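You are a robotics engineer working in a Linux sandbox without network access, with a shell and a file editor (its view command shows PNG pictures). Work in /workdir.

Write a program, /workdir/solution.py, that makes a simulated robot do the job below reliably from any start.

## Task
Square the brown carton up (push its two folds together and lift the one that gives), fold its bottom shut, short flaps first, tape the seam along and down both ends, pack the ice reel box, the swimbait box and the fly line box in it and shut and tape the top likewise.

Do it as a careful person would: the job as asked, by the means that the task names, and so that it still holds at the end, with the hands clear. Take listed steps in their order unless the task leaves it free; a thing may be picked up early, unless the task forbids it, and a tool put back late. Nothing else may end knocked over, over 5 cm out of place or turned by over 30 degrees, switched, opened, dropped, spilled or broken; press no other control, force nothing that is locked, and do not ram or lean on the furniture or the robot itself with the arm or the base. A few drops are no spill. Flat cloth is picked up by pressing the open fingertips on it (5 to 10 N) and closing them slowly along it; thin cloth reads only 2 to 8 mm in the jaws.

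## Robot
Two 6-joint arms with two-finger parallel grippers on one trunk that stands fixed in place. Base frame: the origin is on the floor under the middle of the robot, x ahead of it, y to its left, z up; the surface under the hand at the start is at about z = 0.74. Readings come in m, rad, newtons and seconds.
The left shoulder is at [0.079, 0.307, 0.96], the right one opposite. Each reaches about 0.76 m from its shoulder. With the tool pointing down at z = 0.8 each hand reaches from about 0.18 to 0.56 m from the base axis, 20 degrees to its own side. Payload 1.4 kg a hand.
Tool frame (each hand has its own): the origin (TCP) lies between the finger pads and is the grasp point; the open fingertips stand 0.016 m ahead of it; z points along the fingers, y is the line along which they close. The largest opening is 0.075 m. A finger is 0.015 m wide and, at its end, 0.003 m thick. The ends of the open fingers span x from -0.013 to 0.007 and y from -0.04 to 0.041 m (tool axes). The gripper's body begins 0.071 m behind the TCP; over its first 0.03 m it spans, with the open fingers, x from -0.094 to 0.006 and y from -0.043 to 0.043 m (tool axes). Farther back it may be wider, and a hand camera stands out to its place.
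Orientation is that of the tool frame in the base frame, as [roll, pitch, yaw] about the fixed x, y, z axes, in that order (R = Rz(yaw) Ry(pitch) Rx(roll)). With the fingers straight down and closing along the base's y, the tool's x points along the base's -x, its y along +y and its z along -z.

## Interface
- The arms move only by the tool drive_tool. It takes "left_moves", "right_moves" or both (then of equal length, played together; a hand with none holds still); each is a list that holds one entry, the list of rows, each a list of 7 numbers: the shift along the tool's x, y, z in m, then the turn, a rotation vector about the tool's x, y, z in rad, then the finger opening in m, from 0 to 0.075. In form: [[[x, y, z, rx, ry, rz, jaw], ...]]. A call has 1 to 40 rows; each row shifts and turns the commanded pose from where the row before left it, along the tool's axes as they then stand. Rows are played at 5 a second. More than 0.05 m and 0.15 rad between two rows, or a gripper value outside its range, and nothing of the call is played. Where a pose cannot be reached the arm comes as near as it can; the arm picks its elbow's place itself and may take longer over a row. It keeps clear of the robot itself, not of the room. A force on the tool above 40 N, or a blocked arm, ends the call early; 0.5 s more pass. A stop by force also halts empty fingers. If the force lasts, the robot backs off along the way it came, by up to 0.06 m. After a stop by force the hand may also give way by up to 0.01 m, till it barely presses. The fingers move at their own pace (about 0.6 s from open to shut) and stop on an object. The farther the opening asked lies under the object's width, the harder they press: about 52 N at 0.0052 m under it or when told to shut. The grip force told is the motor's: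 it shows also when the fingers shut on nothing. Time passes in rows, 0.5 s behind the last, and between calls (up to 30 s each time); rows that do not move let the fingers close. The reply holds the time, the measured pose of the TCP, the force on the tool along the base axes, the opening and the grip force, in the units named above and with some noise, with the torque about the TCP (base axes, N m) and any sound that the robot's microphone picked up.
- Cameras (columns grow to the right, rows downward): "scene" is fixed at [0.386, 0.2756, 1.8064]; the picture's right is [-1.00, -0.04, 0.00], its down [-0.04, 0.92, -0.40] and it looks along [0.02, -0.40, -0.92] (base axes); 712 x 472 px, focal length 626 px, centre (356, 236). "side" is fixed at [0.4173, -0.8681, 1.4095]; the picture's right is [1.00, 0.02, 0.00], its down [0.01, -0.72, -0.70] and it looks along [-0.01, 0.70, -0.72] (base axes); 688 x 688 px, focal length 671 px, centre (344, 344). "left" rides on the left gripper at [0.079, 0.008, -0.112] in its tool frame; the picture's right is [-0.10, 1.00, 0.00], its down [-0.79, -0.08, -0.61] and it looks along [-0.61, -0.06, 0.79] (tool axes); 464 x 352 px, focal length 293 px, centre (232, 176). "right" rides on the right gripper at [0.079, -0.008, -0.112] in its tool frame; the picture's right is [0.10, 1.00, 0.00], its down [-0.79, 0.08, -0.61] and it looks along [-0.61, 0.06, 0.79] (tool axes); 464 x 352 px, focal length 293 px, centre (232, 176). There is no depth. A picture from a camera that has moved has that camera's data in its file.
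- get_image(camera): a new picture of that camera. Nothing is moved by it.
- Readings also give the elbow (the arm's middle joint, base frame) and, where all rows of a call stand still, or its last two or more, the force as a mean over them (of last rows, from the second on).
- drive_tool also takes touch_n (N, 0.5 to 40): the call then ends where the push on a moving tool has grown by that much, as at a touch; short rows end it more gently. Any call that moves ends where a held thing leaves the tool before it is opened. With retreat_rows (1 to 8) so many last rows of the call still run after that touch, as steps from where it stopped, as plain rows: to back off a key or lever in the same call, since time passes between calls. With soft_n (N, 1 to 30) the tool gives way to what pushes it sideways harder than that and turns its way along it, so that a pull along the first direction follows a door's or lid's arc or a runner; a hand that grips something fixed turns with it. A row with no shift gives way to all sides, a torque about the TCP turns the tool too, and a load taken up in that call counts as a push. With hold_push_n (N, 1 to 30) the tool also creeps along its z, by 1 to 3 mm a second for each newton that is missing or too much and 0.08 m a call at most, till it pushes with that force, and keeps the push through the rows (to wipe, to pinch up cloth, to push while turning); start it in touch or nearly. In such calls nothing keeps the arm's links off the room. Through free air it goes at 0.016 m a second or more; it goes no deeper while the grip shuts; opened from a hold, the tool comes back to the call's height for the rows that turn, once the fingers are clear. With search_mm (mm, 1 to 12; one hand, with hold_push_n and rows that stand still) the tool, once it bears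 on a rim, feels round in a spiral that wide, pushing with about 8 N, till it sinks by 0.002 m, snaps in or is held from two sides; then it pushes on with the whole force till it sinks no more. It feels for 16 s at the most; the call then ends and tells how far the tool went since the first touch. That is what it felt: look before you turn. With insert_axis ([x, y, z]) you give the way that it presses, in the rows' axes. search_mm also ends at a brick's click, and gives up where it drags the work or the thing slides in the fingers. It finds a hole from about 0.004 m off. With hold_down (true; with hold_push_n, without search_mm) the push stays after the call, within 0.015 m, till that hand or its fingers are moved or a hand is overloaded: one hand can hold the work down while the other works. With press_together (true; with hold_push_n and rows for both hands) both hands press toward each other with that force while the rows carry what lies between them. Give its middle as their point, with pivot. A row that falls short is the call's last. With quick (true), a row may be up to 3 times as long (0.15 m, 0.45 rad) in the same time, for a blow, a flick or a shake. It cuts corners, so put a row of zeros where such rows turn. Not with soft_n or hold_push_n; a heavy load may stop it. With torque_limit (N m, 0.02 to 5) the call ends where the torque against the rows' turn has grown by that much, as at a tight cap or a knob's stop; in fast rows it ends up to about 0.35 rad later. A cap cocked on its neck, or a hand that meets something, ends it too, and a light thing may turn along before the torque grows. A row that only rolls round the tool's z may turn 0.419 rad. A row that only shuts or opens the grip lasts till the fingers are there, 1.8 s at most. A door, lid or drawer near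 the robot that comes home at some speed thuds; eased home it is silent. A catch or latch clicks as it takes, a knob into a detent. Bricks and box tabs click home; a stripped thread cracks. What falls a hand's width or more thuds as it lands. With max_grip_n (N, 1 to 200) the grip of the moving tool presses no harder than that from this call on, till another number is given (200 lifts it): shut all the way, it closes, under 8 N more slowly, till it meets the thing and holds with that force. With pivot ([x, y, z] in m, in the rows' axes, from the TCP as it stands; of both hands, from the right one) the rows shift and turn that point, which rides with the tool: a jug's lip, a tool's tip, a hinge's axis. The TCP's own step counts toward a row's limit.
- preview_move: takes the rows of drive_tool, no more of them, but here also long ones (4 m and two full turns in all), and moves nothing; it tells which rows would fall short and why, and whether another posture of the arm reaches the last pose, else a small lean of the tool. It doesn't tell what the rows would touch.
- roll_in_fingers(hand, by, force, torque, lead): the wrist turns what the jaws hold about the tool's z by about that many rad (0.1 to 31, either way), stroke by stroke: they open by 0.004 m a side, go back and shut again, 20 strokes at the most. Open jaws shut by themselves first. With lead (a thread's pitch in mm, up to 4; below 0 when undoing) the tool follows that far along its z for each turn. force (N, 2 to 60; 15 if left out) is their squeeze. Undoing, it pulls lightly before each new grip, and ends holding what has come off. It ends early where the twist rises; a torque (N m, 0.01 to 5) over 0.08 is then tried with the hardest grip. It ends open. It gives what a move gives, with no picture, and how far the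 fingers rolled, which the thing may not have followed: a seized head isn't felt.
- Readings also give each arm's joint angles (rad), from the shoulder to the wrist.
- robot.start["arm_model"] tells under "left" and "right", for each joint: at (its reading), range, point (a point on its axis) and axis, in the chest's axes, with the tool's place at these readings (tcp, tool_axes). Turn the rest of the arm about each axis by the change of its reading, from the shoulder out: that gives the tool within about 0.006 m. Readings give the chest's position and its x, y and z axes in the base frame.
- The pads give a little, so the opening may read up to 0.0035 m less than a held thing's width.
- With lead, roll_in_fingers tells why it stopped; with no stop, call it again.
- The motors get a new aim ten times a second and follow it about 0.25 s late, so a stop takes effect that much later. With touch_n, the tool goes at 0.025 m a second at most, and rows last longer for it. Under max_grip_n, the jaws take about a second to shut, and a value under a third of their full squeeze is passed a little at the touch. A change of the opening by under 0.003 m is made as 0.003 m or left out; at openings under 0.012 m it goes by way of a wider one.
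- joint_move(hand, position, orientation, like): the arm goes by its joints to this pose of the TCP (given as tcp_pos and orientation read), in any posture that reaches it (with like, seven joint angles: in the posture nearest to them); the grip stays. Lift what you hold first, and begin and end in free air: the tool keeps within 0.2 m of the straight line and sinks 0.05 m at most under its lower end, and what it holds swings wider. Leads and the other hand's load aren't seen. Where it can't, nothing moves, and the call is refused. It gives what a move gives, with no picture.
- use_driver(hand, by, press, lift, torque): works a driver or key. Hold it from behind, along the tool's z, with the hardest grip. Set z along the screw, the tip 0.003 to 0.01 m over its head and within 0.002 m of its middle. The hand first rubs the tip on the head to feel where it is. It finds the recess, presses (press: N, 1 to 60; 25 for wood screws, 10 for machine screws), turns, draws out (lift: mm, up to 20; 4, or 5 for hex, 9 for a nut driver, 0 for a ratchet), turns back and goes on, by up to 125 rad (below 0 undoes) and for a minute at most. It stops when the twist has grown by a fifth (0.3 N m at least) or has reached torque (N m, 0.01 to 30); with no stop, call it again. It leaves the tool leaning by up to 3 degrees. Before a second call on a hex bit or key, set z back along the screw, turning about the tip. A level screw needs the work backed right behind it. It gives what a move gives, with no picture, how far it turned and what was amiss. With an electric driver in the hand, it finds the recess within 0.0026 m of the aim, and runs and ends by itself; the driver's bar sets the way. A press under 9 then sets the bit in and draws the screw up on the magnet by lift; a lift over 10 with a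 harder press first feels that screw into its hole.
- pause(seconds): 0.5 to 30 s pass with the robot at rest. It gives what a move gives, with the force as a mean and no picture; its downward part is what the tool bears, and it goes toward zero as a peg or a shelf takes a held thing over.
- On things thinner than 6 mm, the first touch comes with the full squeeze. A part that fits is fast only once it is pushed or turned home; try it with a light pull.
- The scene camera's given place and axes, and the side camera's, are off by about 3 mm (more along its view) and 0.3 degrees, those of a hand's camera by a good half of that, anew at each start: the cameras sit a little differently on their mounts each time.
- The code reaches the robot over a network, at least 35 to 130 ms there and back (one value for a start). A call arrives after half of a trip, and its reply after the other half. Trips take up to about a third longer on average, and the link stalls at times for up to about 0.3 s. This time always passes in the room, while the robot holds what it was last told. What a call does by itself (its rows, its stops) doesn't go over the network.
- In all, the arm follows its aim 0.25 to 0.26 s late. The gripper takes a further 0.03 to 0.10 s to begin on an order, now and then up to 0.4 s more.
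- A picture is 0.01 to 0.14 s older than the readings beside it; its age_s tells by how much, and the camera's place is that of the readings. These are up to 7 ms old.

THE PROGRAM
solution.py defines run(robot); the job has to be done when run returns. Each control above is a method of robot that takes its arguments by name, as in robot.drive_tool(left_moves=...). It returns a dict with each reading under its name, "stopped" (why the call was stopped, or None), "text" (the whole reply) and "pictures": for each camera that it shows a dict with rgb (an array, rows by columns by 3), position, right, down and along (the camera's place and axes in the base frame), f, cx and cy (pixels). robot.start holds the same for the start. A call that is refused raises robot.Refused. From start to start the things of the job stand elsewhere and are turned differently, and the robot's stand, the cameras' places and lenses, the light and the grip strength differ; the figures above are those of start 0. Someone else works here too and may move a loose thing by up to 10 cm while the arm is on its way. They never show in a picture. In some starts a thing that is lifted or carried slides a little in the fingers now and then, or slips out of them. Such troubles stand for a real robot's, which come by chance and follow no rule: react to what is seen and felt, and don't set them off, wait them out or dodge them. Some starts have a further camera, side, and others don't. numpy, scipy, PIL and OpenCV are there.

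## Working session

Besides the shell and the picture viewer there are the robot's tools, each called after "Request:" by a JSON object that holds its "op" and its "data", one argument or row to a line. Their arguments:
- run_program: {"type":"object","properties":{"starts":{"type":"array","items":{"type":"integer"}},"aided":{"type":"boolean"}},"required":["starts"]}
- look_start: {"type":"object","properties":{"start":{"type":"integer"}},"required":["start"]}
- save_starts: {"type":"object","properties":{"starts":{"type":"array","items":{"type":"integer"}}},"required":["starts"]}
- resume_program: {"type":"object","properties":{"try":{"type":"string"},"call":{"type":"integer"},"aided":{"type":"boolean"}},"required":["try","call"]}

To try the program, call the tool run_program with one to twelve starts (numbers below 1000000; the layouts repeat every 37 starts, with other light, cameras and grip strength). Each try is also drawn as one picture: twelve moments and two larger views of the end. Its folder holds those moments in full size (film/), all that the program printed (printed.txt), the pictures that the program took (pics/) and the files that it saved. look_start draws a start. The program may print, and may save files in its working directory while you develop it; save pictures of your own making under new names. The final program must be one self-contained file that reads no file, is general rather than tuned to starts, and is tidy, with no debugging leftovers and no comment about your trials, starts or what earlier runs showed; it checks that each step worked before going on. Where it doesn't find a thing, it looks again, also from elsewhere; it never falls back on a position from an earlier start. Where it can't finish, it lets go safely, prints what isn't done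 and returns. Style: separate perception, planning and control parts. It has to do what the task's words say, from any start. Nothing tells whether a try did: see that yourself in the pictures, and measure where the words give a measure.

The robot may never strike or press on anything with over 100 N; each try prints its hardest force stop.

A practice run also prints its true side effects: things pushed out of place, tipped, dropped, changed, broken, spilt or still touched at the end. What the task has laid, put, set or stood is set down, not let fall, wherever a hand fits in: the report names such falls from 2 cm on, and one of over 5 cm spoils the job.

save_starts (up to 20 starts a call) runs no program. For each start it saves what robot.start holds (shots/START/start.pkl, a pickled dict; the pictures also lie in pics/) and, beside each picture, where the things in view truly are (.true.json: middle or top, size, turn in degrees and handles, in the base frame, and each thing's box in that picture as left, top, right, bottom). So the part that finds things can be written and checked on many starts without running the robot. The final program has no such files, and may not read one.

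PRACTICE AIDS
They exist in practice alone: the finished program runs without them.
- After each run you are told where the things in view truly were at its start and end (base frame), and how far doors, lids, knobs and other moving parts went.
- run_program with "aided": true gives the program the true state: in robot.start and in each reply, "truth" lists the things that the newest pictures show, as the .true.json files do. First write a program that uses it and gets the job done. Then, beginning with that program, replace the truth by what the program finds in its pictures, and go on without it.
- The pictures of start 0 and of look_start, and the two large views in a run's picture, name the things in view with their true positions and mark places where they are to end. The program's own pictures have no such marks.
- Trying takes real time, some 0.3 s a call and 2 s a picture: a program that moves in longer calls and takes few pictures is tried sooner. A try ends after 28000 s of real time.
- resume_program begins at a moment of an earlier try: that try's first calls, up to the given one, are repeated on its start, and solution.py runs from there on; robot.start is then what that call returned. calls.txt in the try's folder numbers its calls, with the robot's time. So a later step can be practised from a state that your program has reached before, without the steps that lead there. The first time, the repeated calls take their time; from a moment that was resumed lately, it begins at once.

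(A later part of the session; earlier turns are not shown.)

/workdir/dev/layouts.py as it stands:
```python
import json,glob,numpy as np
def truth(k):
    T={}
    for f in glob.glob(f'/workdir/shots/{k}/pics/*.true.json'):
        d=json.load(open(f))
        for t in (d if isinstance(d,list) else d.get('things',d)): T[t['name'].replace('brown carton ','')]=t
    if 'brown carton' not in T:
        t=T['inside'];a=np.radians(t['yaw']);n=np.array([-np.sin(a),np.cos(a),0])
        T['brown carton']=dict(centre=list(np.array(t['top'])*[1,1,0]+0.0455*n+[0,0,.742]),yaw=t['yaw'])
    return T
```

```bash
cd /workdir; cat src/49_plan_places.py src/60_rig.py src/62_lookout.py src/70_job.py
```

```text
# ----------------------------------------------------------------------------------------------
# Planning: the places on the table at which both arms can do each part of the work
# ----------------------------------------------------------------------------------------------

SQUARING_PLACE = upright(vec(0.41, -0.06, TABLE), -105 * DEG)
TAPING_PLACE = upright(vec(0.43, -0.18, TABLE), -47 * DEG)
TURNING_PLACE = upright(vec(0.39, -0.05, TABLE), -90 * DEG)
PACKING_PLACE = upright(vec(0.33, 0.05, TABLE), -60 * DEG)


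def around(place, shift, turn):
    """Places near one, the nearest first."""
    steps = np.linspace(-1, 1, 9)
    x, y, yaw = grid(shift * steps, shift * steps, turn * steps[::2])
    order = np.argsort(np.hypot(x, y) + 0.15 * np.abs(yaw), kind="stable")
    return shifted(place @ upright(vec(0, 0, 0), yaw), np.column_stack([x, y, 0 * x]))[order]


def free_places(scene, carton, places, attitude=np.eye(3), room=0.025):
    """The carton's poses at those places where it has the table under it and keeps clear of other things."""
    frames = carton.resting(places @ pose(axes=attitude))
    rim = apply(frames, at(carton, pose()).hull().rim(0, 0.03))
    free = clearance(with_radii(rim, np.zeros(rim.shape[1])), scene.blocks(CARTON) + TRUNK) > room
    return frames[free & (scene.inland(rim).min(axis=1) > -0.015)]


def either_way(frames):
    """Each pose and its half turn about the vertical."""
    return np.array([frame @ upright(vec(0, 0, 0), turn) for frame in frames for turn in (0, np.pi)])


def taping_places(scene):
    return free_places(scene.without(*ITEMS), Carton(0), around(TAPING_PLACE, 0.06, 10 * DEG))


def packing_places(scene):
    return free_places(scene, Carton(0, lower=[SHUT] * 4), around(PACKING_PLACE, 0.08, 30 * DEG), room=0.012)


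def plan_stand_up(scene):
    """The pinch that stands a lying carton on its far end, at the taping place if it can."""
    places = taping_places(scene)
    nearby = free_places(scene, Carton(0), around(shifted(TAPING_PLACE, (-0.04, 0.05, 0)), 0.04, 40 * DEG))
    goals = either_way(np.concatenate([places[:1], places[3:20:8], nearby[::40]]))
    return plan_pinch(scene, [scene.carton.resting(goal) for goal in goals], 0.02)


def plan_squaring_place(scene):
    """Where to square the carton: in good reach, clear of the other things, and handy for standing it up."""
    fixed, places = scene.without(*ITEMS), around(SQUARING_PLACE, 0.06, 8 * DEG)
    room, support = flat_room(fixed, places)
    score = np.min([Squaring(places, FLAT).worth(fixed.blocks(CARTON)), 20 * room, 10 * support + 0.1], axis=0)
    distance, angle = gap(places, SQUARING_PLACE)
    plans = []
    for index in np.argsort(distance + 0.15 * angle - np.minimum(score, 0.22))[:12]:
        try:
            onward = plan_stand_up(fixed.having(Carton(0, frame=lying(places[index], SHUT))))[0]
        except Mishap:
            onward = 0
        plans.append((min(score[index], onward + 0.02) + 0.1 * score[index], places[index]))
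        if plans[-1][0] > 0.22:
            break
    return max(plans, key=lambda plan: plan[0])[1]


# ----------------------------------------------------------------------------------------------
# Control: the arms
# ----------------------------------------------------------------------------------------------

ROW_TIME, MOST_ROWS = 0.2, 40


def thinned(start, path, shift, turn):
    """Few of a way's poses, with about this shift or turn between them."""
    poses = np.array([start, *path])
    distance, angle = gap(poses[:-1], poses[1:])
    cost = np.append(0, np.cumsum(np.maximum(np.maximum(distance / shift, angle / turn), 1e-6)))
    places = np.interp(np.linspace(0, cost[-1], int(np.ceil(1.05 * cost[-1])) + 1)[1:], cost, np.arange(len(poses)))
    return [between(poses[k], poses[k + 1], place - k)
            for place, k in zip(places, np.minimum(places.astype(int), len(poses) - 2))]


class Rig:
    """The robot, driven by the true poses of its hands."""

    def __init__(self, robot, scene):
        self.robot, self.scene, self.reading = robot, scene, robot.start
        self.calibration = Calibration(robot.start)
        self.sent = {hand: read_pose(robot.start, hand) for hand in HANDS}
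        self.openings = dict.fromkeys(HANDS, OPEN)
        self.held = {}
        self.heard = []
        eyes = [picture["position"] for camera, picture in robot.start["pictures"].items() if camera not in HANDS]
        self.rests = {hand: plan_rest(hand, eyes) for hand in HANDS}

    def at(self, hand):
        return self.calibration.true(hand, read_pose(self.reading, hand))

    def gap(self, hand):
        return self.reading[hand + "_finger_gap"]

    def force(self, hand):
        return np.array(self.reading[hand + "_contact_force"])

    def load(self, hand):
        if hand in self.held:
            name, grip = self.held[hand]
            return self.scene.things[name].load(grip)

    def balls(self, hand):
        return arm_balls(hand, self.at(hand), self.gap(hand), self.load(hand))

    def view(self, camera, picture=None):
        picture = picture or self.robot.get_image(camera=camera)["pictures"][camera]
        return View(camera, picture, self.calibration, [arm_balls(h, self.at(h), self.gap(h)) for h in HANDS])

    def bearing(self, hand, tools):
        """The poses to aim at, so that a heavy load does not pull the hand down from these."""
        name, grip = self.held.get(hand, (None, None))
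        return pressing(hand, tools, GUN_WEIGHT * Z, apply(inverse(grip), GUN_WEIGHT_POINT)) if name == GUN else tools

    def follow(self, paths, speed=0.1, spin=0.6, still=0, **options):
        """Move hands together through equally many poses each. Gives whether a wanted touch has ended the move."""
        aims = {hand: np.concatenate([[self.sent[hand]], self.calibration.read(hand, self.bearing(hand, np.array(path)))])
                for hand, path in paths.items()}
        distance, angle = np.max([gap(path[:-1], path[1:]) for path in aims.values()], axis=0)
        counts = np.ceil(np.maximum(distance / speed, angle / spin) / ROW_TIME - 0.02).astype(int)
        steps = [(k, (n + 1) / count) for k, count in enumerate(counts) for n in range(count)]
        steps += [(len(counts) - 1, 1)] * max(still, not steps)
        for first in range(0, len(steps), MOST_ROWS):
            moves = {}
            for hand, path in aims.items():
                rows = []
                for k, share in steps[first:first + MOST_ROWS]:
                    aim = between(path[k], path[k + 1], share)
                    step, self.sent[hand] = inverse(self.sent[hand]) @ aim, aim
                    rows.append([float(value) for value in (*step[:3, 3], *rotvec_of(step), self.openings[hand])])
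                moves[hand + "_moves"] = [rows]
            trouble = self.call(self.robot.drive_tool, **moves, **options)
            if trouble:
                self.sent.update({hand: read_pose(self.reading, hand) for hand in paths})
                if "touch_n" in options and "touch" in trouble:
                    return True
                raise Mishap(trouble)
        return False

    def call(self, control, **arguments):
        """Gives what has cut the call short, if anything."""
        try:
            self.reading = control(**arguments)
        except self.robot.Refused as refusal:
            return "refused: " + str(refusal)
        lines = self.reading["text"].split("\n")
        self.heard += [line for line in lines if line.startswith("heard")]
        if self.reading["stopped"]:
            self.sent = {hand: read_pose(self.reading, hand) for hand in HANDS}
        return self.reading["stopped"] or next((line for line in lines if "out of reach" in line), None)

    def play(self, *strokes, **manner):
        return self.follow({stroke.hand: stroke.aims() for stroke in strokes}, **manner)

    def pause(self, seconds):
        self.call(self.robot.pause, seconds=seconds)

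    def set_fingers(self, hand, opening, force=200, rows=4):
        self.openings[hand] = opening
        trouble = self.call(self.robot.drive_tool, max_grip_n=force,
                            **{hand + "_moves": [[[0.0] * 6 + [float(opening)]] * rows]})
        if trouble:
            raise Mishap(trouble)

    def room(self, hand, opening):
        """The clearance of an arm from everything else, as a function of its tool's poses."""
        load, other = self.load(hand), self.balls(OTHER[hand])
        blocks = self.scene.blocks(*[name for name, _ in self.held.values()]) + [TABLE_BLOCK]

        def room(tools):
            balls = arm_balls(hand, tools, opening, load)
            return np.min([clearance(balls, blocks), own_room(balls), spacing(balls, other) - 0.03], axis=0)

        return room

    def travel(self, hand, goal, opening=None):
        """Take a hand through free air to a pose; the other arm makes way if it has to."""
        opening = self.openings[hand] if opening is None else opening
        self.make_way(hand, [goal])
        room = self.room(hand, self.gap(hand) if hand in self.held else max(opening, self.gap(hand)))
        path = free_path(hand, self.at(hand), goal, room)
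        if path is None:
            raise Mishap(f"the {hand} arm finds no free way")
        self.openings[hand] = opening
        speed, spin = (0.16, 0.55) if hand in self.held else (0.24, 0.72)
        self.follow({hand: thinned(self.at(hand), path, speed * ROW_TIME, spin * ROW_TIME)}, speed, spin, still=1)
        distance, angle = gap(self.sent[hand], read_pose(self.reading, hand))
        if hand not in self.held and (distance > 0.004 or angle > 2 * DEG):
            self.sent[hand] = read_pose(self.reading, hand)
            self.follow({hand: [goal]}, still=1)

    def make_way(self, hand, tools):
        """Draw the other arm back if it is idle and near any of these poses."""
        other = OTHER[hand]
        near = spacing(arm_balls(hand, np.array(tools), OPEN, self.load(hand)), self.balls(other)).min() < 0.06
        if near and other not in self.held and not self.resting(other):
            self.rest(other)

    def resting(self, hand):
        return gap(self.at(hand), self.rests[hand])[0] < 0.03

    def rest(self, *hands):
        for hand in hands:
            if not self.resting(hand):
                self.travel(hand, self.rests[hand])

    def withdraw(self, hand):
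        """Back out of whatever the hand has stopped in."""
        self.sent[hand] = read_pose(self.reading, hand)
        if self.room(hand, self.gap(hand))(self.at(hand)) < 0.02:
            scene = self.scene.without(*[name for name, _ in self.held.values()])
            way = plan_withdrawal(scene, hand, self.at(hand), self.gap(hand), self.balls(OTHER[hand]), self.load(hand))
            self.follow({hand: [way]}, 0.06)


# ----------------------------------------------------------------------------------------------
# Control: taking pictures and keeping the scene up to date
# ----------------------------------------------------------------------------------------------

SEARCH_SPOTS = (("right", 0.43, -0.5), ("left", 0.45, 0.2), ("left", 0.62, 0.1), ("right", 0.45, -0.2),
                ("left", 0.3, 0.1), ("right", 0.3, -0.45), ("left", 0.45, 0.38), ("right", 0.55, -0.62),
                ("right", 0.65, -0.2))
SURE, FAIR, FEW_POINTS = 0.75, 0.5, 25


class Lost(Exception):
    """A thing is nowhere to be seen."""


class Lookout:
    def __init__(self, rig):
        self.rig, self.scene = rig, rig.scene
        self.fixed = [camera for camera in rig.calibration.cameras if camera not in HANDS]

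    def views(self, *hands):
        """New pictures from the fixed cameras and from these hands where they are."""
        return [self.rig.view(camera) for camera in self.fixed + list(hands)]

    def look(self, hand, points, **wishes):
        """Take a hand's camera to where it sees the points."""
        rig = self.rig
        rig.travel(hand, plan_look(self.scene, hand, rig.calibration.mounts[hand], rig.at(hand), rig.balls(OTHER[hand]),
                                   points, **wishes))
        return rig.view(hand)

    def look_over(self, hand, x, y):
        return self.look(hand, np.column_stack(grid(x + vec(-0.12, 0, 0.12), y + vec(-0.13, 0, 0.13), [TABLE])),
                         distance=0.4)

    def survey(self):
        """Calibrate hands and cameras on the flat carton, and find everything."""
        rig, scene = self.rig, self.scene
        scene.put(at(Thing(LEAFLET, {}, [Block(pose((0.8, -0.1, 0.88)), (0.56, 1.0, 0.3))]), pose()))
        views = [rig.view(camera, picture) for camera, picture in rig.reading["pictures"].items()]
        rig.rest(*HANDS)
        views += self.views()
        flat = Carton(frame=lying(upright(TABLE * Z, -SHUT), FLAT))
        for spots in np.array_split(np.arange(len(SEARCH_SPOTS)), 4):
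            views += [self.look_over(*SEARCH_SPOTS[k]) for k in spots[:2]]
            rough = [view for view in views if view.camera not in HANDS]
            fits = [refined(rough, guess, TRUNK) for guess in guesses(views, flat, [flat.frame[:3, :3]])]
            scene.put(max(fits, key=lambda fit: fit.merit).thing)
            for hand in HANDS:
                rig.rest(OTHER[hand])
                earlier = []
                for _ in range(5):
                    views.append(self.look(hand, scene.carton.hull().rim(0, 0.13), unlike=earlier, distance=0.36))
                    earlier.append(rig.at(hand))
            rig.rest(*HANDS)
            if rig.calibration.fit(views, scene.carton, TRUNK + PLINTHS).share > FAIR:
                break
        else:
            raise Lost(CARTON)
        scene.put(right_way_round(views, scene.carton))
        scene.table = find_table(views)
        del scene.things[LEAFLET]
        for thing in [leaflet(), tape_gun(), *map(item, ITEMS)]:
            scene.put(self.search(thing, [np.eye(3)], views))

    def search(self, thing, attitudes, views):
        """Find a thing anywhere; where these views don't show it, look from elsewhere."""
        fair = 0.6 * FAIR if thing.name == LEAFLET else FAIR
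        for hand, x, y in [(None, 0, 0), *SEARCH_SPOTS]:
            if hand in self.rig.held:
                continue
            if hand:
                views = views + [self.look_over(hand, x, y)] + self.views()
            fit = find(views, thing, attitudes, self.scene.hiding(thing.name))
            if fit.hits >= FEW_POINTS and fit.share >= fair:
                return fit.thing
        raise Lost(thing.name)

    def locate(self, name, views):
        """Correct a thing's pose by these views, or find it anew if it is not there."""
        thing, hiding = self.scene.things[name], self.scene.hiding(name)
        fit = refined(views, thing, hiding)
        if fit.shown < FEW_POINTS:
            return thing
        if fit.share < SURE:
            fit = max(fit, find(views, thing, [thing.frame[:3, :3]], hiding), key=lambda other: other.merit)
        found = fit.thing if fit.share >= FAIR else self.search(thing, resting_attitudes(thing), views)
        self.scene.put(nearest_twin(found, thing.frame))
        return self.scene.things[name]

    def inspect(self, name, hands=None):
        """Locate a thing with a hand's camera brought to look at it."""
        thing = self.scene.things[name]
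        points = apply(thing.frame, thing.corners())
        hands = hands or [max(set(HANDS) - set(self.rig.held), key=lambda hand: SIDE[hand] * points[:, 1].mean())]
        return self.locate(name, [self.look(hand, points) for hand in hands] + self.views())


# ----------------------------------------------------------------------------------------------
# Control: the job, step by step
# ----------------------------------------------------------------------------------------------

class Job:
    def __init__(self, robot):
        self.scene = Scene()
        self.rig = Rig(robot, self.scene)
        self.lookout = Lookout(self.rig)
        self.squaring_place = self.gun_home = None

    def steps(self):
        return [("finding the things", self.survey),
                ("making room", self.make_room),
                ("laying the carton straight", self.lay_straight),
                ("squaring the carton up", self.square_up),
                ("standing the carton bottom up", self.stand_up)]

    def achieve(self, done, act, attempts=4):
        """Act until a check is passed; after a mishap, back out and take stock before going on."""
        for _ in range(attempts):
            try:
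                if done():
                    return
                act()
            except Mishap as mishap:
                print("trying again:", mishap)
                self.recover()
        if not done():
            raise Mishap("too many attempts have failed")

    def recover(self):
        for hand in HANDS:
            self.rig.withdraw(hand)
        self.rig.rest(*HANDS)
        views = self.lookout.views()
        for name in [CARTON, *ITEMS]:
            self.lookout.locate(name, views)

    def approach(self, name, goals, opening=None):
        """Bring hands to poses near a thing and look again. Gives the small shift that the new look asks for."""
        before = self.scene.things[name].frame
        for hand, goal in goals.items():
            self.rig.travel(hand, goal, opening[hand] if isinstance(opening, dict) else opening)
        now = self.lookout.locate(name, self.lookout.views(*goals)).frame
        distance, angle = gap(before, now)
        if distance > 0.015 or angle > 6 * DEG:
            raise Mishap(f"the {name} is not where it was")
        return now @ inverse(before)

    def survey(self):
        self.lookout.survey()
        self.gun_home = self.scene.things[GUN].frame

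    # Boxes

    def take(self, name, hand, grip):
        rig, box = self.rig, self.scene.things[name]
        tool = self.approach(name, {hand: shifted(box.frame @ grip, HOVER * Z)}, OPEN) @ box.frame @ grip
        rig.follow({hand: [shifted(tool, 0.03 * Z), tool]}, 0.08)
        rig.set_fingers(hand, 0, force=12, rows=6)
        if abs(rig.gap(hand) - width_in(box, grip) + 0.002) > 0.006:
            rig.set_fingers(hand, OPEN)
            raise Mishap(f"the grip has missed the {name}")
        rig.held[hand] = name, grip
        rig.follow({hand: [shifted(tool, 0.025 * Z)]}, 0.08)

    def release(self, hand, opening):
        name, grip = self.rig.held.pop(hand)
        thing = self.scene.things[name]
        self.scene.put(at(thing, self.rig.at(hand) @ inverse(grip)))
        self.rig.set_fingers(hand, opening)

    def transfer(self, name, goals):
        try:
            hand, grip, goal = plan_transfer(self.scene, name, goals)
        except Mishap:
            return self.pull(name)
        self.take(name, hand, grip)
        self.rig.travel(hand, shifted(goal @ grip, 0.025 * Z))
        self.rig.follow({hand: [shifted(goal @ grip, -0.001 * Z)]}, 0.05)
        self.release(hand, OPEN)
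        self.scene.put(at(self.scene.things[name], goal))
        self.rig.follow({hand: [shifted(goal @ grip, HOVER * Z)]})
        self.lookout.locate(name, self.lookout.views(hand))

    def pull(self, name):
        stroke = plan_pull(self.scene, name)
        stroke = stroke.moved(self.approach(name, {stroke.hand: stroke.tools[0]}, 0))
        self.rig.play(stroke, speed=0.06)
        box = self.scene.things[name]
        self.scene.put(at(box, shifted(box.frame, stroke.tools[-1, :3, 3] - stroke.tools[0, :3, 3])))
        self.lookout.inspect(name, [stroke.hand])

    def make_room(self):
        scene = self.scene
        self.squaring_place = plan_squaring_place(scene)
        sweep = between(scene.carton.place() @ FLAT_MIDDLE, self.squaring_place @ FLAT_MIDDLE, np.linspace(0, 1, 6))
        packing = packing_places(scene.without(*ITEMS))[0]
        needed = [WORK_AREA, Block(packing, (0.26, 0.19, 0.3))] + [Block(frame, np.add(FLAT_SIZE, 0.04)) for frame in sweep]

        def is_clear(name):
            box = scene.things[name]
            return min(block.distance(apply(box.frame, box.solids[0].rim(0, 0.02))).min() for block in needed) > -0.012

        for name in sorted(ITEMS, key=lambda name: -scene.things[name].frame[1, 3]):
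            self.achieve(lambda: is_clear(name), lambda: self.transfer(name, parking_spots(scene, name, needed)))

    # The flat carton

    def lay_straight(self):
        def lies_straight():
            distance, angle = gap(self.scene.carton.place(), self.squaring_place)
            return distance < 0.015 and angle < 3 * DEG

        self.achieve(lies_straight, self.slide, attempts=7)

    def slide(self):
        carton = self.scene.carton
        strokes, place = plan_slide(self.scene, self.squaring_place)
        shift = self.approach(CARTON, {stroke.hand: stroke.tools[0] for stroke in strokes}, 0)
        self.rig.play(*[stroke.moved(shift) for stroke in strokes], speed=0.06)
        self.scene.put(at(carton, lying(shift @ place, FLAT)))
        self.lookout.locate(CARTON, self.lookout.views(*HANDS))

    def square_up(self):
        self.achieve(lambda: abs(self.scene.carton.lean) < 12 * DEG, self.square)

    def square(self):
        rig, carton = self.rig, self.scene.carton
        squaring = Squaring(carton.place(), carton.lean + SHUT)
        self.approach(CARTON, squaring.beside(0.035), {"left": 0, "right": OPEN})
        squaring.place = self.scene.carton.place()
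        rig.follow({hand: [squaring.beside(0.015)[hand], tool] for hand, tool in squaring.beside(-0.006).items()}, 0.05)
        squaring.levels = {hand: np.clip(apply(rig.at(hand), point)[2] - TABLE, -0.006, 0.004)
                           for hand, point in (("left", TIP), ("right", PAD_EDGE))}
        rig.play(*squaring.lift(), speed=0.05)
        rig.follow({"right": [squaring.steady()]}, 0.04)
        rig.follow({"left": [squaring.prop(0.014, 0.01), squaring.prop(0.09, 0.12)]})
        rig.follow({"right": squaring.overbend()}, 0.04)
        rig.pause(8)
        rig.follow({"right": squaring.release()}, 0.06)
        self.scene.put(Carton(-5 * DEG, frame=lying(squaring.place, 85 * DEG)))
        self.lookout.inspect(CARTON, HANDS)

    # Moving the carton

    def stand_up(self):
        self.achieve(lambda: self.scene.carton.stands(), lambda: self.pinch_carry(*plan_stand_up(self.scene)[1:]))

    def pinch_carry(self, hand, grip, way):
        rig, carton, back = self.rig, self.scene.carton, pose((0, 0, -0.05))
        rig.make_way(hand, way @ grip)
        shift = self.approach(CARTON, {hand: carton.frame @ grip @ back}, PINCH_OPENING)
        rig.follow({hand: [shift @ carton.frame @ grip]}, 0.06)
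        rig.set_fingers(hand, 0, rows=4)
        rig.follow({hand: way[:-1] @ grip}, 0.08, 0.45)
        rig.follow({hand: way[-1:] @ grip}, 0.04)
        rig.set_fingers(hand, PINCH_OPENING, rows=3)
        self.scene.put(at(carton, way[-1]))
        rig.follow({hand: [way[-1] @ grip @ back]})
        self.lookout.inspect(CARTON)


def run(robot):
    job = Job(robot)
    for name, step in job.steps():
        step()
```

```bash
cd /workdir; cat dev/wrap.py dev/mk.sh dev/dryrun.py dev/dry_extra.py dev/fake.py dev/plan.py dev/vis.py
```

```text
# ======================= development wrapper (not part of the program) =======================
import pickle, sys, types, glob, time, traceback, os, builtins
np.set_printoptions(precision=3, suppress=True, linewidth=220)
class Dev:
    truth = {}; fresh = (); calls = 0; clock = 0; log = None; nview = 0
def dlog(*a):
    print(f'[{Dev.calls} {Dev.clock:.0f}s]', *a, file=Dev.log, flush=True)
class Spy:
    def __init__(s, robot):
        s.robot = robot; s.start = robot.start; s.Refused = robot.Refused; s.note(robot.start)
        if NO_SIDE and 'side' in s.start.get('pictures', {}):
            s.start = dict(s.start); s.start['pictures'] = {k: v for k, v in s.start['pictures'].items() if k != 'side'}
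    def note(s, r):
        Dev.clock = r.get('clock', Dev.clock)
        for t in r.get('truth') or []: Dev.truth[t['name'].replace('brown carton ', '').replace('red ', '')] = t
        Dev.fresh = [t['name'].replace('brown carton ', '').replace('red ', '') for t in r.get('truth') or []]
    def __getattr__(s, name):
        def call(**kw):
            r = getattr(s.robot, name)(**kw); Dev.calls += 1; s.note(r)
            if name != 'get_image':
                ex = [l for l in r['text'].split('\n') if l and not l.startswith(('left_', 'right_', 'clock', 'chest', 'left joints', 'right joints', 'stops so far'))]
                if ex: dlog('   !', ex)
            return r
        return call
def state():
    T = Dev.truth
    if 'brown carton' not in T: return ''
    g = lambda n: (f"{T[n]['now']:.0f}" + ('' if n in Dev.fresh else '?')) if n in T else '-'
    c = T['brown carton']
    return f"w{g('right wall')} b " + ' '.join(g(n + ' bottom flap') for n in ('left', 'right', 'front', 'back')) + ' t ' + ' '.join(g(n + ' top flap') for n in ('left', 'right', 'front', 'back')) + f" @{c['centre'][0]:.3f},{c['centre'][1]:.3f},{c['centre'][2]:.3f} y{c['yaw']:.0f} t{c['tilt']:.0f}"
def xyy(f): return f"({f[0,3]:.3f},{f[1,3]:.3f},{f[2,3]:.3f},{heading(f[:3,0])/DEG:.0f})"
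def error(thing):
    T = Dev.truth
    if thing.name not in T: return 'no truth'
    t = T[thing.name]; stale = '' if thing.name in Dev.fresh else '(stale)'
    if thing.name == CARTON:
        mine = [thing.blocks()[k].frame[:3, 3] for k in (6, 9)]
        e = min((m - t['centre'] for m in mine), key=np.linalg.norm)
        ax = np.array(T['front bottom flap']['axis']) if 'front bottom flap' in T else swung(X, Y, t['yaw'] * DEG)
        return f"err{(1000*e).round(1)} {wrap(heading(thing.frame[:3,0])-heading(ax),np.pi)/DEG:+.1f}d lean{thing.lean/DEG:.1f} up{(thing.upper/DEG).round()} {stale} {state()}"
    return f"err{(1000*(thing.frame[:3,3]-t['centre'])).round(1)} {wrap(heading(thing.frame[:3,0])-t['yaw']*DEG,2*np.pi if thing.name==GUN else np.pi)/DEG:+.1f}d tilt{t['tilt']} {stale}"
def caller(skip=('follow', 'play', 'f', 'travel', 'look', 'rest', 'make_way')):
    f = sys._getframe(2); names = []
    while f and f.f_code.co_name in skip: names.append(f.f_code.co_name); f = f.f_back
    return f'{f.f_code.co_name}:{f.f_lineno}' + ('>travel' if 'travel' in names else '')
def patch(cls, name, after):
    old = getattr(cls, name)
    def f(s, *a, **k):
        r = old(s, *a, **k); after(s, r, *a, **k); return r
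    setattr(cls, name, f)
def after_follow(s, r, paths, *a, **k):
    o = caller()
    for h in paths:
        d = inverse(s.sent[h]) @ read_pose(s.reading, h)
        o += f" | {h[0]}{s.at(h)[:3,3]} e{(1000*(read_pose(s.reading,h)[:3,3]-s.sent[h][:3,3])).round()} {np.linalg.norm(rotvec_of(d))/DEG:.1f}d F{s.force(h).round()} g{1000*s.gap(h):.0f}"
    dlog(o, '' if 'travel' in o else state())
patch(Rig, 'follow', after_follow)
patch(Rig, 'set_fingers', lambda s, r, h, *a, **k: dlog('fingers', h, f"{1000*s.gap(h):.1f}mm {s.reading[h+'_gripper_force']}N"))
patch(Rig, 'pause', lambda s, r, *a: dlog('pause', a, state()))
patch(Lookout, 'locate', lambda s, r, name, views: dlog('LOC', name, xyy(r.frame), [v.camera[:2] for v in views], error(r)))
patch(Lookout, 'search', lambda s, r, thing, *a: dlog('FOUND', r.name, xyy(r.frame), error(r)))
patch(Calibration, 'fit', lambda s, r, *a: dlog('CAL', r.hits, r.shown, (s.values[:12] / DEG).round(1), error(r.thing)))
_refined = refined
def refined(views, thing, *a):
    fit = _refined(views, thing, *a)
    if sys._getframe(1).f_code.co_name == 'locate':
        dlog('   fit', thing.name, fit.hits, fit.shown, f'{fit.share:.2f}')
        if KEEP_VIEWS: dump((views, thing, a, Dev.truth), f'views_{Dev.calls}.pkl')
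    return fit
_find = find
def find(views, thing, *a):
    fit = _find(views, thing, *a); dlog('   find', thing.name, fit.hits, fit.shown, f'{fit.share:.2f}', len(views)); return fit
class Dump(pickle.Pickler):
    def persistent_id(s, o):
        if isinstance(o, Spy): return 'robot'
        if isinstance(o, (type, types.FunctionType)) and globals().get(o.__name__) is o: return o.__name__
    def reducer_override(s, o):
        if isinstance(o, View): return (object.__new__, (View,), {**o.__dict__, 'likeness': {}, 'rgb': o.rgb.astype(np.uint8), 'chroma': o.chroma.astype(np.float16), 'light': o.light.astype(np.float16)})
        if globals().get(type(o).__name__) is type(o) and hasattr(o, '__dict__') and type(o).__module__ == Dev.__module__: return (object.__new__, (type(o),), o.__dict__)
        return NotImplemented
def dump(o, f):
    with open(f, 'wb') as h: Dump(h).dump(o)
def undump(f, robot=None):
    class U(pickle.Unpickler):
        def persistent_load(s, p): return robot if p == 'robot' else globals()[p]
    return U(open(f, 'rb')).load()
def run(robot):
    Dev.log = open('log.txt', 'w'); spy = Spy(robot); first = 0; t0 = time.time()
    if robot.start['clock'] > 0:
        f = os.environ.get('STATE') or RESUME
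        job, first, Dev.calls, Dev.truth = undump(f, spy); job.rig.reading = robot.start if 'left_tcp_pos' in robot.start else job.rig.reading
        Dev.fresh = ()
    else: job = Job(spy)
    for k, (name, step) in enumerate(job.steps()):
        if k < first: continue
        if k >= STOP_BEFORE: break
        job.rig.pause(0.5); dump((job, k, Dev.calls, Dev.truth), f'state_{k}.pkl'); print(f'step {k} call {Dev.calls} t={Dev.clock:.0f} real={time.time()-t0:.0f} {name}'); dlog('=====', k, name)
        try: step()
        except Exception:
            traceback.print_exc(file=Dev.log); print('FAILED', traceback.format_exc()[-400:]); return
    job.rig.pause(0.5); dump((job, k + (k < STOP_BEFORE), Dev.calls, Dev.truth), f'state_{k + (k < STOP_BEFORE)}.pkl')
    print(f'end call {Dev.calls} t={Dev.clock:.0f} real={time.time()-t0:.0f}', state())
_print = builtins.print
def print(*a, **k):
    _print(*a, **k)
    if 'file' not in k and Dev.log: _print('PRINT', *a, file=Dev.log, flush=True)
#!/bin/bash
# mk.sh [KEY=value ...] : development build.  RESUME=runs/x/state_k.pkl STOP=n NO_SIDE=1 KEEP=1 EXTRA=file
cd /workdir; RESUME=; STOP=99; NO_SIDE=0; KEEP=0; EXTRA=; for a in "$@"; do eval "$a"; done
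{ cat src/*.py; echo "RESUME='/workdir/$RESUME';STOP_BEFORE=$STOP;NO_SIDE=$NO_SIDE;KEEP_VIEWS=$KEEP"; cat dev/wrap.py $EXTRA; } > solution.py; python3 -c "import ast;ast.parse(open('solution.py').read())"
"""dryrun.py K.. : plan the whole job with perfect perception and a perfect robot"""
import sys,glob,time,pickle,traceback,io,os
sys.path[:0]=['/workdir/dev']
from fake import Fake
from layouts import truth
src=''.join(open(f).read() for f in sorted(glob.glob('/workdir/src/*.py')));open('/tmp/dry_src.py','w').write(src)
exec(compile(src,'/tmp/dry_src.py','exec'))
np.set_printoptions(precision=3,suppress=True,linewidth=200)
LEAF=pickle.load(open('/workdir/dev/leaf.pkl','rb'));LAY=pickle.load(open('/workdir/dev/lay.pkl','rb')) if os.path.exists('/workdir/dev/lay.pkl') else {}
def xyy(f): return f"({f[0,3]:.3f},{f[1,3]:.3f},{heading(f[:3,0])/DEG:.0f})"
def survey(self):
    s=self.scene;T=truth(K);x,y,a=LEAF[K];s.put(at(leaflet(),upright(vec(x,y,TABLE),a)));c=T['brown carton']
    near,gun=LAY.get(K,(.25,(.44,-.5)))
    s.table=np.array([[-1,0,near],[0,1,-.38],[1,0,-1.],[0,-1,-.8]])
    s.put(Carton(frame=lying(upright(vec(*c['centre'][:2],TABLE),c['yaw']*DEG),FLAT)))
    for n in ITEMS: s.put(at(item(n),upright(vec(*T[n]['centre']),T[n]['yaw']*DEG)))
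    s.put(at(tape_gun(),upright(vec(*gun,.769),10*DEG)));self.rig.rest(*HANDS)
Lookout.survey=survey;Lookout.locate=lambda s,name,views:s.scene.things[name];Rig.view=lambda *a:None
Rig.gap=lambda s,h: s.fake_gap[h] if s.openings[h]==0 and h in s.fake_gap else s.openings[h]
Rig.fake_gap={}
exec(open('/workdir/dev/dry_extra.py').read())
for K in map(int,sys.argv[1:]) if len(sys.argv)>1 else range(37):
    robot=Fake(K);job=Job(robot);o=f'{K:2}';t=time.time();notes=[]
    for i,(name,step) in enumerate(job.steps()):
        try: step()
        except Exception as e:
            o+=f' FAIL {name}: {e}'
            if not isinstance(e,Mishap):traceback.print_exc()
            break
    print(o,*notes,f"| {robot.r['clock']:.0f}s {robot.n} calls, cpu {time.time()-t:.0f}s",flush=True)
def wrapped(cls,name,before=None,after=None):
    old=getattr(cls,name) if cls else globals()[name]
    def f(*a,**k):
        if before:before(*a,**k)
        r=old(*a,**k)
        if after:after(r,*a,**k)
        return r
    setattr(cls,name,f) if cls else globals().__setitem__(name,f)
wrapped(Job,'take',lambda s,name,hand,grip:Rig.fake_gap.update({hand:width_in(s.scene.things[name],grip)-.002}))
wrapped(Job,'release',None,lambda r,s,hand,o:Rig.fake_gap.pop(hand,0))
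wrapped(Job,'transfer',lambda s,name,goals:notes.append('T'+name[0]))
wrapped(Job,'pull',lambda s,name:notes.append('pull'))
wrapped(Job,'slide',lambda s:notes.append('S'))
wrapped(Job,'square',lambda s:notes.append('sq'+xyy(s.scene.carton.place())))
wrapped(None,'plan_pinch',None,lambda r,*a:notes.append(f'pinch{r[1][0]}{r[0]:.2f}'+xyy(r[3][-1])))
def print(*a,**k):
    if a and a[0]=='trying again:': notes.append(f'[{a[1]}]')
    else: __builtins__.print(*a,**k)
"""fake.py START : run solution.py against a perfect kinematic robot (pictures and truth frozen)"""
import sys,pickle,json,glob,runpy,os,numpy as np
from scipy.spatial.transform import Rotation as Ro
class Fake:
    class Refused(Exception):pass
    def __init__(s,k):
        s.start=pickle.load(open(f'/workdir/shots/{k}/start.pkl','rb'));T={}
        for f in glob.glob(f'/workdir/shots/{k}/pics/*.true.json'):
            for t in json.load(open(f))['things']:T[t['name']]=t
        s.start['truth']=list(T.values());s.r=dict(s.start);s.r.update(text='',stopped=None);s.n=0
    def get_image(s,camera): return {'pictures':{camera:s.start['pictures'][camera]},'text':'','stopped':None,'truth':s.start['truth']}
    def pause(s,seconds): return dict(s.r)
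    def drive_tool(s,**kw):
        s.n+=1
        for h in('left','right'):
            if h+'_moves' not in kw:continue
            p=np.array(s.r[h+'_tcp_pos']);R=Ro.from_euler('xyz',s.r[h+'_orientation']);rows=kw[h+'_moves'][0];assert 1<=len(rows)<=40
            for r in rows:
                assert np.linalg.norm(r[:3])<=.05 and np.linalg.norm(r[3:6])<=.15 and 0<=r[6]<=.075,r
                p=p+R.apply(r[:3]);R=R*Ro.from_rotvec(r[3:6])
            s.r.update({h+'_tcp_pos':list(p),h+'_orientation':list(R.as_euler('xyz')),h+'_finger_gap':r[6]})
        s.r['clock']=round(s.r['clock']+.2*len(rows)+.5,1);return dict(s.r)
if __name__=='__main__':
    os.makedirs('/tmp/fake',exist_ok=True);os.chdir('/tmp/fake');R=Fake(int(sys.argv[1]));runpy.run_path('/workdir/solution.py')['run'](R);print('calls',R.n,'clock',R.r['clock'])
import sys,glob,time,pickle,json
sys.path[:0]=['/workdir/dev']
exec(''.join(open(f).read() for f in sorted(glob.glob('/workdir/src/[1-4]*.py'))))
np.set_printoptions(precision=3,suppress=True,linewidth=200)
from layouts import truth
LEAF=pickle.load(open('/workdir/dev/leaf.pkl','rb'))
def edges(near,left=.38): return np.array([[-1,0,near],[0,1,-left],[1,0,-1.],[0,-1,-.8]])
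def xyy(f): return f"({f[0,3]:.3f},{f[1,3]:.3f},{heading(f[:3,0])/DEG:.0f})"
def standing(x,y,psi,top=0,upper=(0,0,0,0)):
    c=Carton(0,vec(*upper)*DEG,[SHUT*top]*4);c.frame=c.resting(upright(vec(x,y,0),psi*DEG));return c
def base(leaf=.56,near=.2):
    s=Scene();s.table=edges(near);s.put(at(leaflet(),upright(vec(leaf,-.15,TABLE),0)));return s
import sys,json,glob,pickle,os;sys.path[:0]=['/workdir','/workdir/dev']
exec(''.join(open(f).read() for f in sorted(glob.glob('/workdir/src/[1-3]*.py'))))
np.set_printoptions(precision=3,suppress=True,linewidth=200)
from layouts import truth
def load(f):
    p=json.load(open(f[:-4]+'.json'));p['rgb']=cv2.imread(f)[...,::-1];return p
def draw(view,outlines=(),blocks=(),scale=1,mask=True):
    im=view.rgb[...,::-1].copy()
    if mask:im[view.free==0]*=.5
    im=cv2.resize(im.astype(np.uint8),None,fx=scale,fy=scale,interpolation=cv2.INTER_CUBIC);P=lambda p:tuple(int(v) for v in np.clip((p+.5)*scale*8-4,-1e5,1e5))
    for b in blocks:
        c=view.project(b.corners())
        for i,j in EDGES:cv2.line(im,P(c[i]),P(c[j]),(255,0,255),1,cv2.LINE_AA,3)
    for o in outlines:
        for p,e,w in zip(o.pixels,o.edges,o.weights):
            cv2.circle(im,P(p),8,(255,0,255),-1,cv2.LINE_AA,3)
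            if w>.1:cv2.circle(im,P(e),8,(0,255,0),-1,cv2.LINE_AA,3)
    return im
def sheet(ims,cols,w=None,out='/workdir/v/a.jpg'):
    w=w or ims[0].shape[1];ims=[cv2.resize(i,(w,int(i.shape[0]*w/i.shape[1])),interpolation=cv2.INTER_AREA) for i in ims];rows=[]
    for k in range(0,len(ims),cols):
        r=ims[k:k+cols];h=max(i.shape[0] for i in r);R=np.zeros((h,w*cols,3),np.uint8)
        for j,i in enumerate(r):R[:i.shape[0],j*w:j*w+w]=i
        rows.append(R)
    cv2.imwrite(out,np.vstack(rows),[1,88])
def true_place(T):
    c=T['brown carton'];return upright(vec(*c['centre'][:2],TABLE),c['yaw']*DEG)
```

```bash
cd /workdir; timeout 550 python3 dev/dryrun.py 0 1 2 5 7 13 19 20 28 34 2>&1 | tail -40
```

```text
 0 pinchr0.26(0.430,-0.180,133) Ts Tf S sq(0.410,-0.060,-105) pinchr0.26(0.430,-0.180,133) | 123s 42 calls, cpu 7s
 1 pinchr0.26(0.430,-0.180,133) Ts Tf Ti S sq(0.410,-0.060,-105) pinchr0.26(0.430,-0.180,133) | 139s 51 calls, cpu 4s
 2 pinchr0.26(0.415,-0.180,133) Ti Tf Ts S sq(0.410,-0.060,-105) pinchr0.26(0.415,-0.180,133) | 140s 50 calls, cpu 4s
 5 pinchr0.15(0.430,-0.165,133) pinchr0.25(0.430,-0.165,133) S sq(0.395,-0.030,-109) pinchr0.26(0.430,-0.165,133) | 82s 25 calls, cpu 3s
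 7 pinchr0.23(0.415,-0.180,133) Ti Ts Tf S sq(0.410,-0.060,-101) pinchr0.23(0.415,-0.180,133) | 135s 49 calls, cpu 4s
13 pinchr0.15(0.370,-0.180,133) Ts Ti S sq(0.380,-0.060,-109) pinchr0.11(0.370,-0.180,133) | 111s 40 calls, cpu 5s
19 pinchr0.26(0.430,-0.180,133) Ts S sq(0.410,-0.060,-105) pinchr0.26(0.430,-0.180,133) | 119s 36 calls, cpu 3s
20 pinchr0.25(0.430,-0.165,133) Ts S sq(0.395,-0.030,-109) pinchr0.26(0.430,-0.165,133) | 97s 32 calls, cpu 3s
28 pinchr0.25(0.430,-0.165,133) S sq(0.395,-0.030,-109) pinchr0.26(0.430,-0.165,133) | 83s 25 calls, cpu 2s
34 pinchr0.26(0.430,-0.180,133) Ts Ti S sq(0.410,-0.060,-105) pinchr0.26(0.430,-0.180,133) | 108s 41 calls, cpu 2s
```

```bash
cd /workdir; dev/mk.sh; timeout 500 python3 dev/fake.py 5 2>&1 | tail; head -c 5000 /tmp/fake/log.txt
```

```text
  File "/workdir/solution.py", line 1792, in survey
    scene.put(self.search(thing, [np.eye(3)], views))
              ~~~~~~~~~~~^^^^^^^^^^^^^^^^^^^^^^^^^^^
  File "/workdir/solution.py", line 2045, in f
    r = old(s, *a, **k); after(s, r, *a, **k); return r
  File "/workdir/solution.py", line 1805, in search
    raise Lost(thing.name)
<run_path>.Lost: leaflet

calls 26 clock 72.8
[1 0s] pause (0.5,) w2 b 0 -0 0 0 t 0 -0 0 0 @0.411,-0.037,0.742 y-76 t0
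PRINT step 0 call 1 t=0 real=0 finding the things
[1 0s] ===== 0 finding the things
[2 2s] survey:1769>travel | l[0.266 0.441 0.96 ] e[0. 0. 0.] 0.0d F[-1. -0. -0.] g75 
[3 5s] survey:1769>travel | r[ 0.266 -0.441  0.96 ] e[-0. -0. -0.] 0.0d F[-1.  0.  0.] g75 
[6 7s] look_over:1761>travel | r[ 0.257 -0.479  0.962] e[-0. -0.  0.] 0.0d F[-1.  0.  0.] g75 
[8 9s] look_over:1761>travel | l[0.293 0.304 0.938] e[0. 0. 0.] 0.0d F[-1. -0. -0.] g75 
[10 12s] survey:1778>travel | r[ 0.266 -0.441  0.96 ] e[-0.  0.  0.] 0.0d F[-1.  0.  0.] g75 
[11 13s] survey:1781>travel | l[0.311 0.098 0.832] e[0. 0. 0.] 0.0d F[-1. -0. -0.] g75 
[13 16s] survey:1781>travel | l[ 0.325 -0.025  0.924] e[0. 0. 0.] 0.0d F[-1. -0. -0.] g75 
[15 19s] survey:1781>travel | l[0.321 0.116 0.905] e[0. 0. 0.] 0.0d F[-1. -0. -0.] g75 
[17 22s] survey:1781>travel | l[0.236 0.02  0.864] e[0. 0. 0.] 0.0d F[-1. -0. -0.] g75 
[19 26s] survey:1781>travel | l[0.409 0.224 0.832] e[ 0.  0. -0.] 0.0d F[-1. -0. -0.] g75 
[21 30s] survey:1778>travel | l[0.266 0.441 0.96 ] e[-0.  0. -0.] 0.0d F[-1. -0. -0.] g75 
[22 34s] survey:1781>travel | r[ 0.362 -0.331  0.815] e[-0.  0.  0.] 0.0d F[-1.  0.  0.] g75 
[24 36s] survey:1781>travel | r[ 0.275 -0.177  0.947] e[-0.  0.  0.] 0.0d F[-1.  0.  0.] g75 
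[26 38s] survey:1781>travel | r[ 0.24  -0.039  0.858] e[-0.  0.  0.] 0.0d F[-1.  0.  0.] g75 
[28 40s] survey:1781>travel | r[ 0.247 -0.117  0.86 ] e[-0.  0.  0.] 0.0d F[-1.  0.  0.] g75 
[30 45s] survey:1781>travel | r[ 0.292 -0.076  0.978] e[ 0. -0.  0.] 0.0d F[-1.  0.  0.] g75 
[32 51s] survey:1783>travel | r[ 0.266 -0.441  0.96 ] e[ 0. -0.  0.] 0.0d F[-1.  0.  0.] g75 
[32 51s] CAL 1657 1884 [-0.  -0.3 -0.6 -1.3  0.2  0.2  0.1 -1.1 -0.2 -1.5  1.3 -3.7] err[ 2.3  2.2 -0.2] -0.4d lean-88.0 up[0. 0. 0. 0.]  w2 b 0 -0 0 0 t 0 -0 0 0 @0.411,-0.037,0.742 y-76 t0
[32 51s]    find leaflet 186 1143 0.16 18
[33 52s] look_over:1761>travel | r[ 0.324 -0.405  0.975] e[ 0. -0.  0.] 0.0d F[-1.  0.  0.] g75 
[36 52s]    find leaflet 313 1470 0.21 21
[37 55s] look_over:1761>travel | l[0.293 0.305 0.938] e[ 0.  0. -0.] 0.0d F[-1. -0. -0.] g75 
[40 55s]    find leaflet 412 1775 0.23 24
[41 56s] look_over:1761>travel | l[0.441 0.221 0.882] e[-0.  0. -0.] 0.0d F[-1. -0. -0.] g75 
[44 56s]    find leaflet 507 2047 0.25 27
[45 59s] look_over:1761>travel | r[ 0.35  -0.37   0.911] e[ 0. -0.  0.] 0.0d F[-1.  0.  0.] g75 
[48 59s]    find leaflet 598 2394 0.25 30
[49 62s] look_over:1761>travel | l[0.313 0.338 0.864] e[-0.  0. -0.] 0.0d F[-1. -0. -0.] g75 
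[52 62s]    find leaflet 704 2726 0.26 33
[53 64s] look_over:1761>travel | r[ 0.239 -0.405  1.043] e[ 0. -0.  0.] 0.0d F[-1.  0.  0.] g75 
[56 64s]    find leaflet 797 3095 0.26 36
[57 66s] look_over:1761>travel | l[0.289 0.375 0.947] e[-0.  0. -0.] 0.0d F[-1. -0. -0.] g75 
[60 66s]    find leaflet 910 3449 0.26 39
[61 70s] look_over:1761>travel | r[ 0.346 -0.49   0.931] e[ 0. -0.  0.] 0.0d F[-1.  0.  0.] g75 
[64 70s]    find leaflet 987 3757 0.26 42
[65 73s] look_over:1761>travel | r[ 0.436 -0.331  0.829] e[ 0. -0.  0.] 0.0d F[-1.  0.  0.] g75 
[68 73s]    find leaflet 1082 4071 0.27 45
Traceback (most recent call last):
  File "/workdir/solution.py", line 2094, in run
    try: step()
         ~~~~^^
  File "/workdir/solution.py", line 1878, in survey
    self.lookout.survey()
    ~~~~~~~~~~~~~~~~~~~^^
  File "/workdir/solution.py", line 1792, in survey
    scene.put(self.search(thing, [np.eye(3)], views))
              ~~~~~~~~~~~^^^^^^^^^^^^^^^^^^^^^^^^^^^
  File "/workdir/solution.py", line 2045, in f
    r = old(s, *a, **k); after(s, r, *a, **k); return r
  File "/workdir/solution.py", line 1805, in search
    raise Lost(thing.name)
<run_path>.Lost: leaflet
PRINT FAILED urvey()
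    ~~~~~~~~~~~~~~~~~~~^^
  File "/workdir/solution.py", line 1792, in survey
    scene.put(self.search(thing, [np.eye(3)], views))
              ~~~~~~~~~~~^^^^^^^^^^^^^^^^^^^^^^^^^^^
  File "/workdir/solution.py", line 2045, in f
    r = old(s, *a, **k); after(s, r, *a, **k); return r
  File "/workdir/solution.py", line 1805, in search
    raise Lost(thing.name)
<run_path>.Lost: leaflet
```

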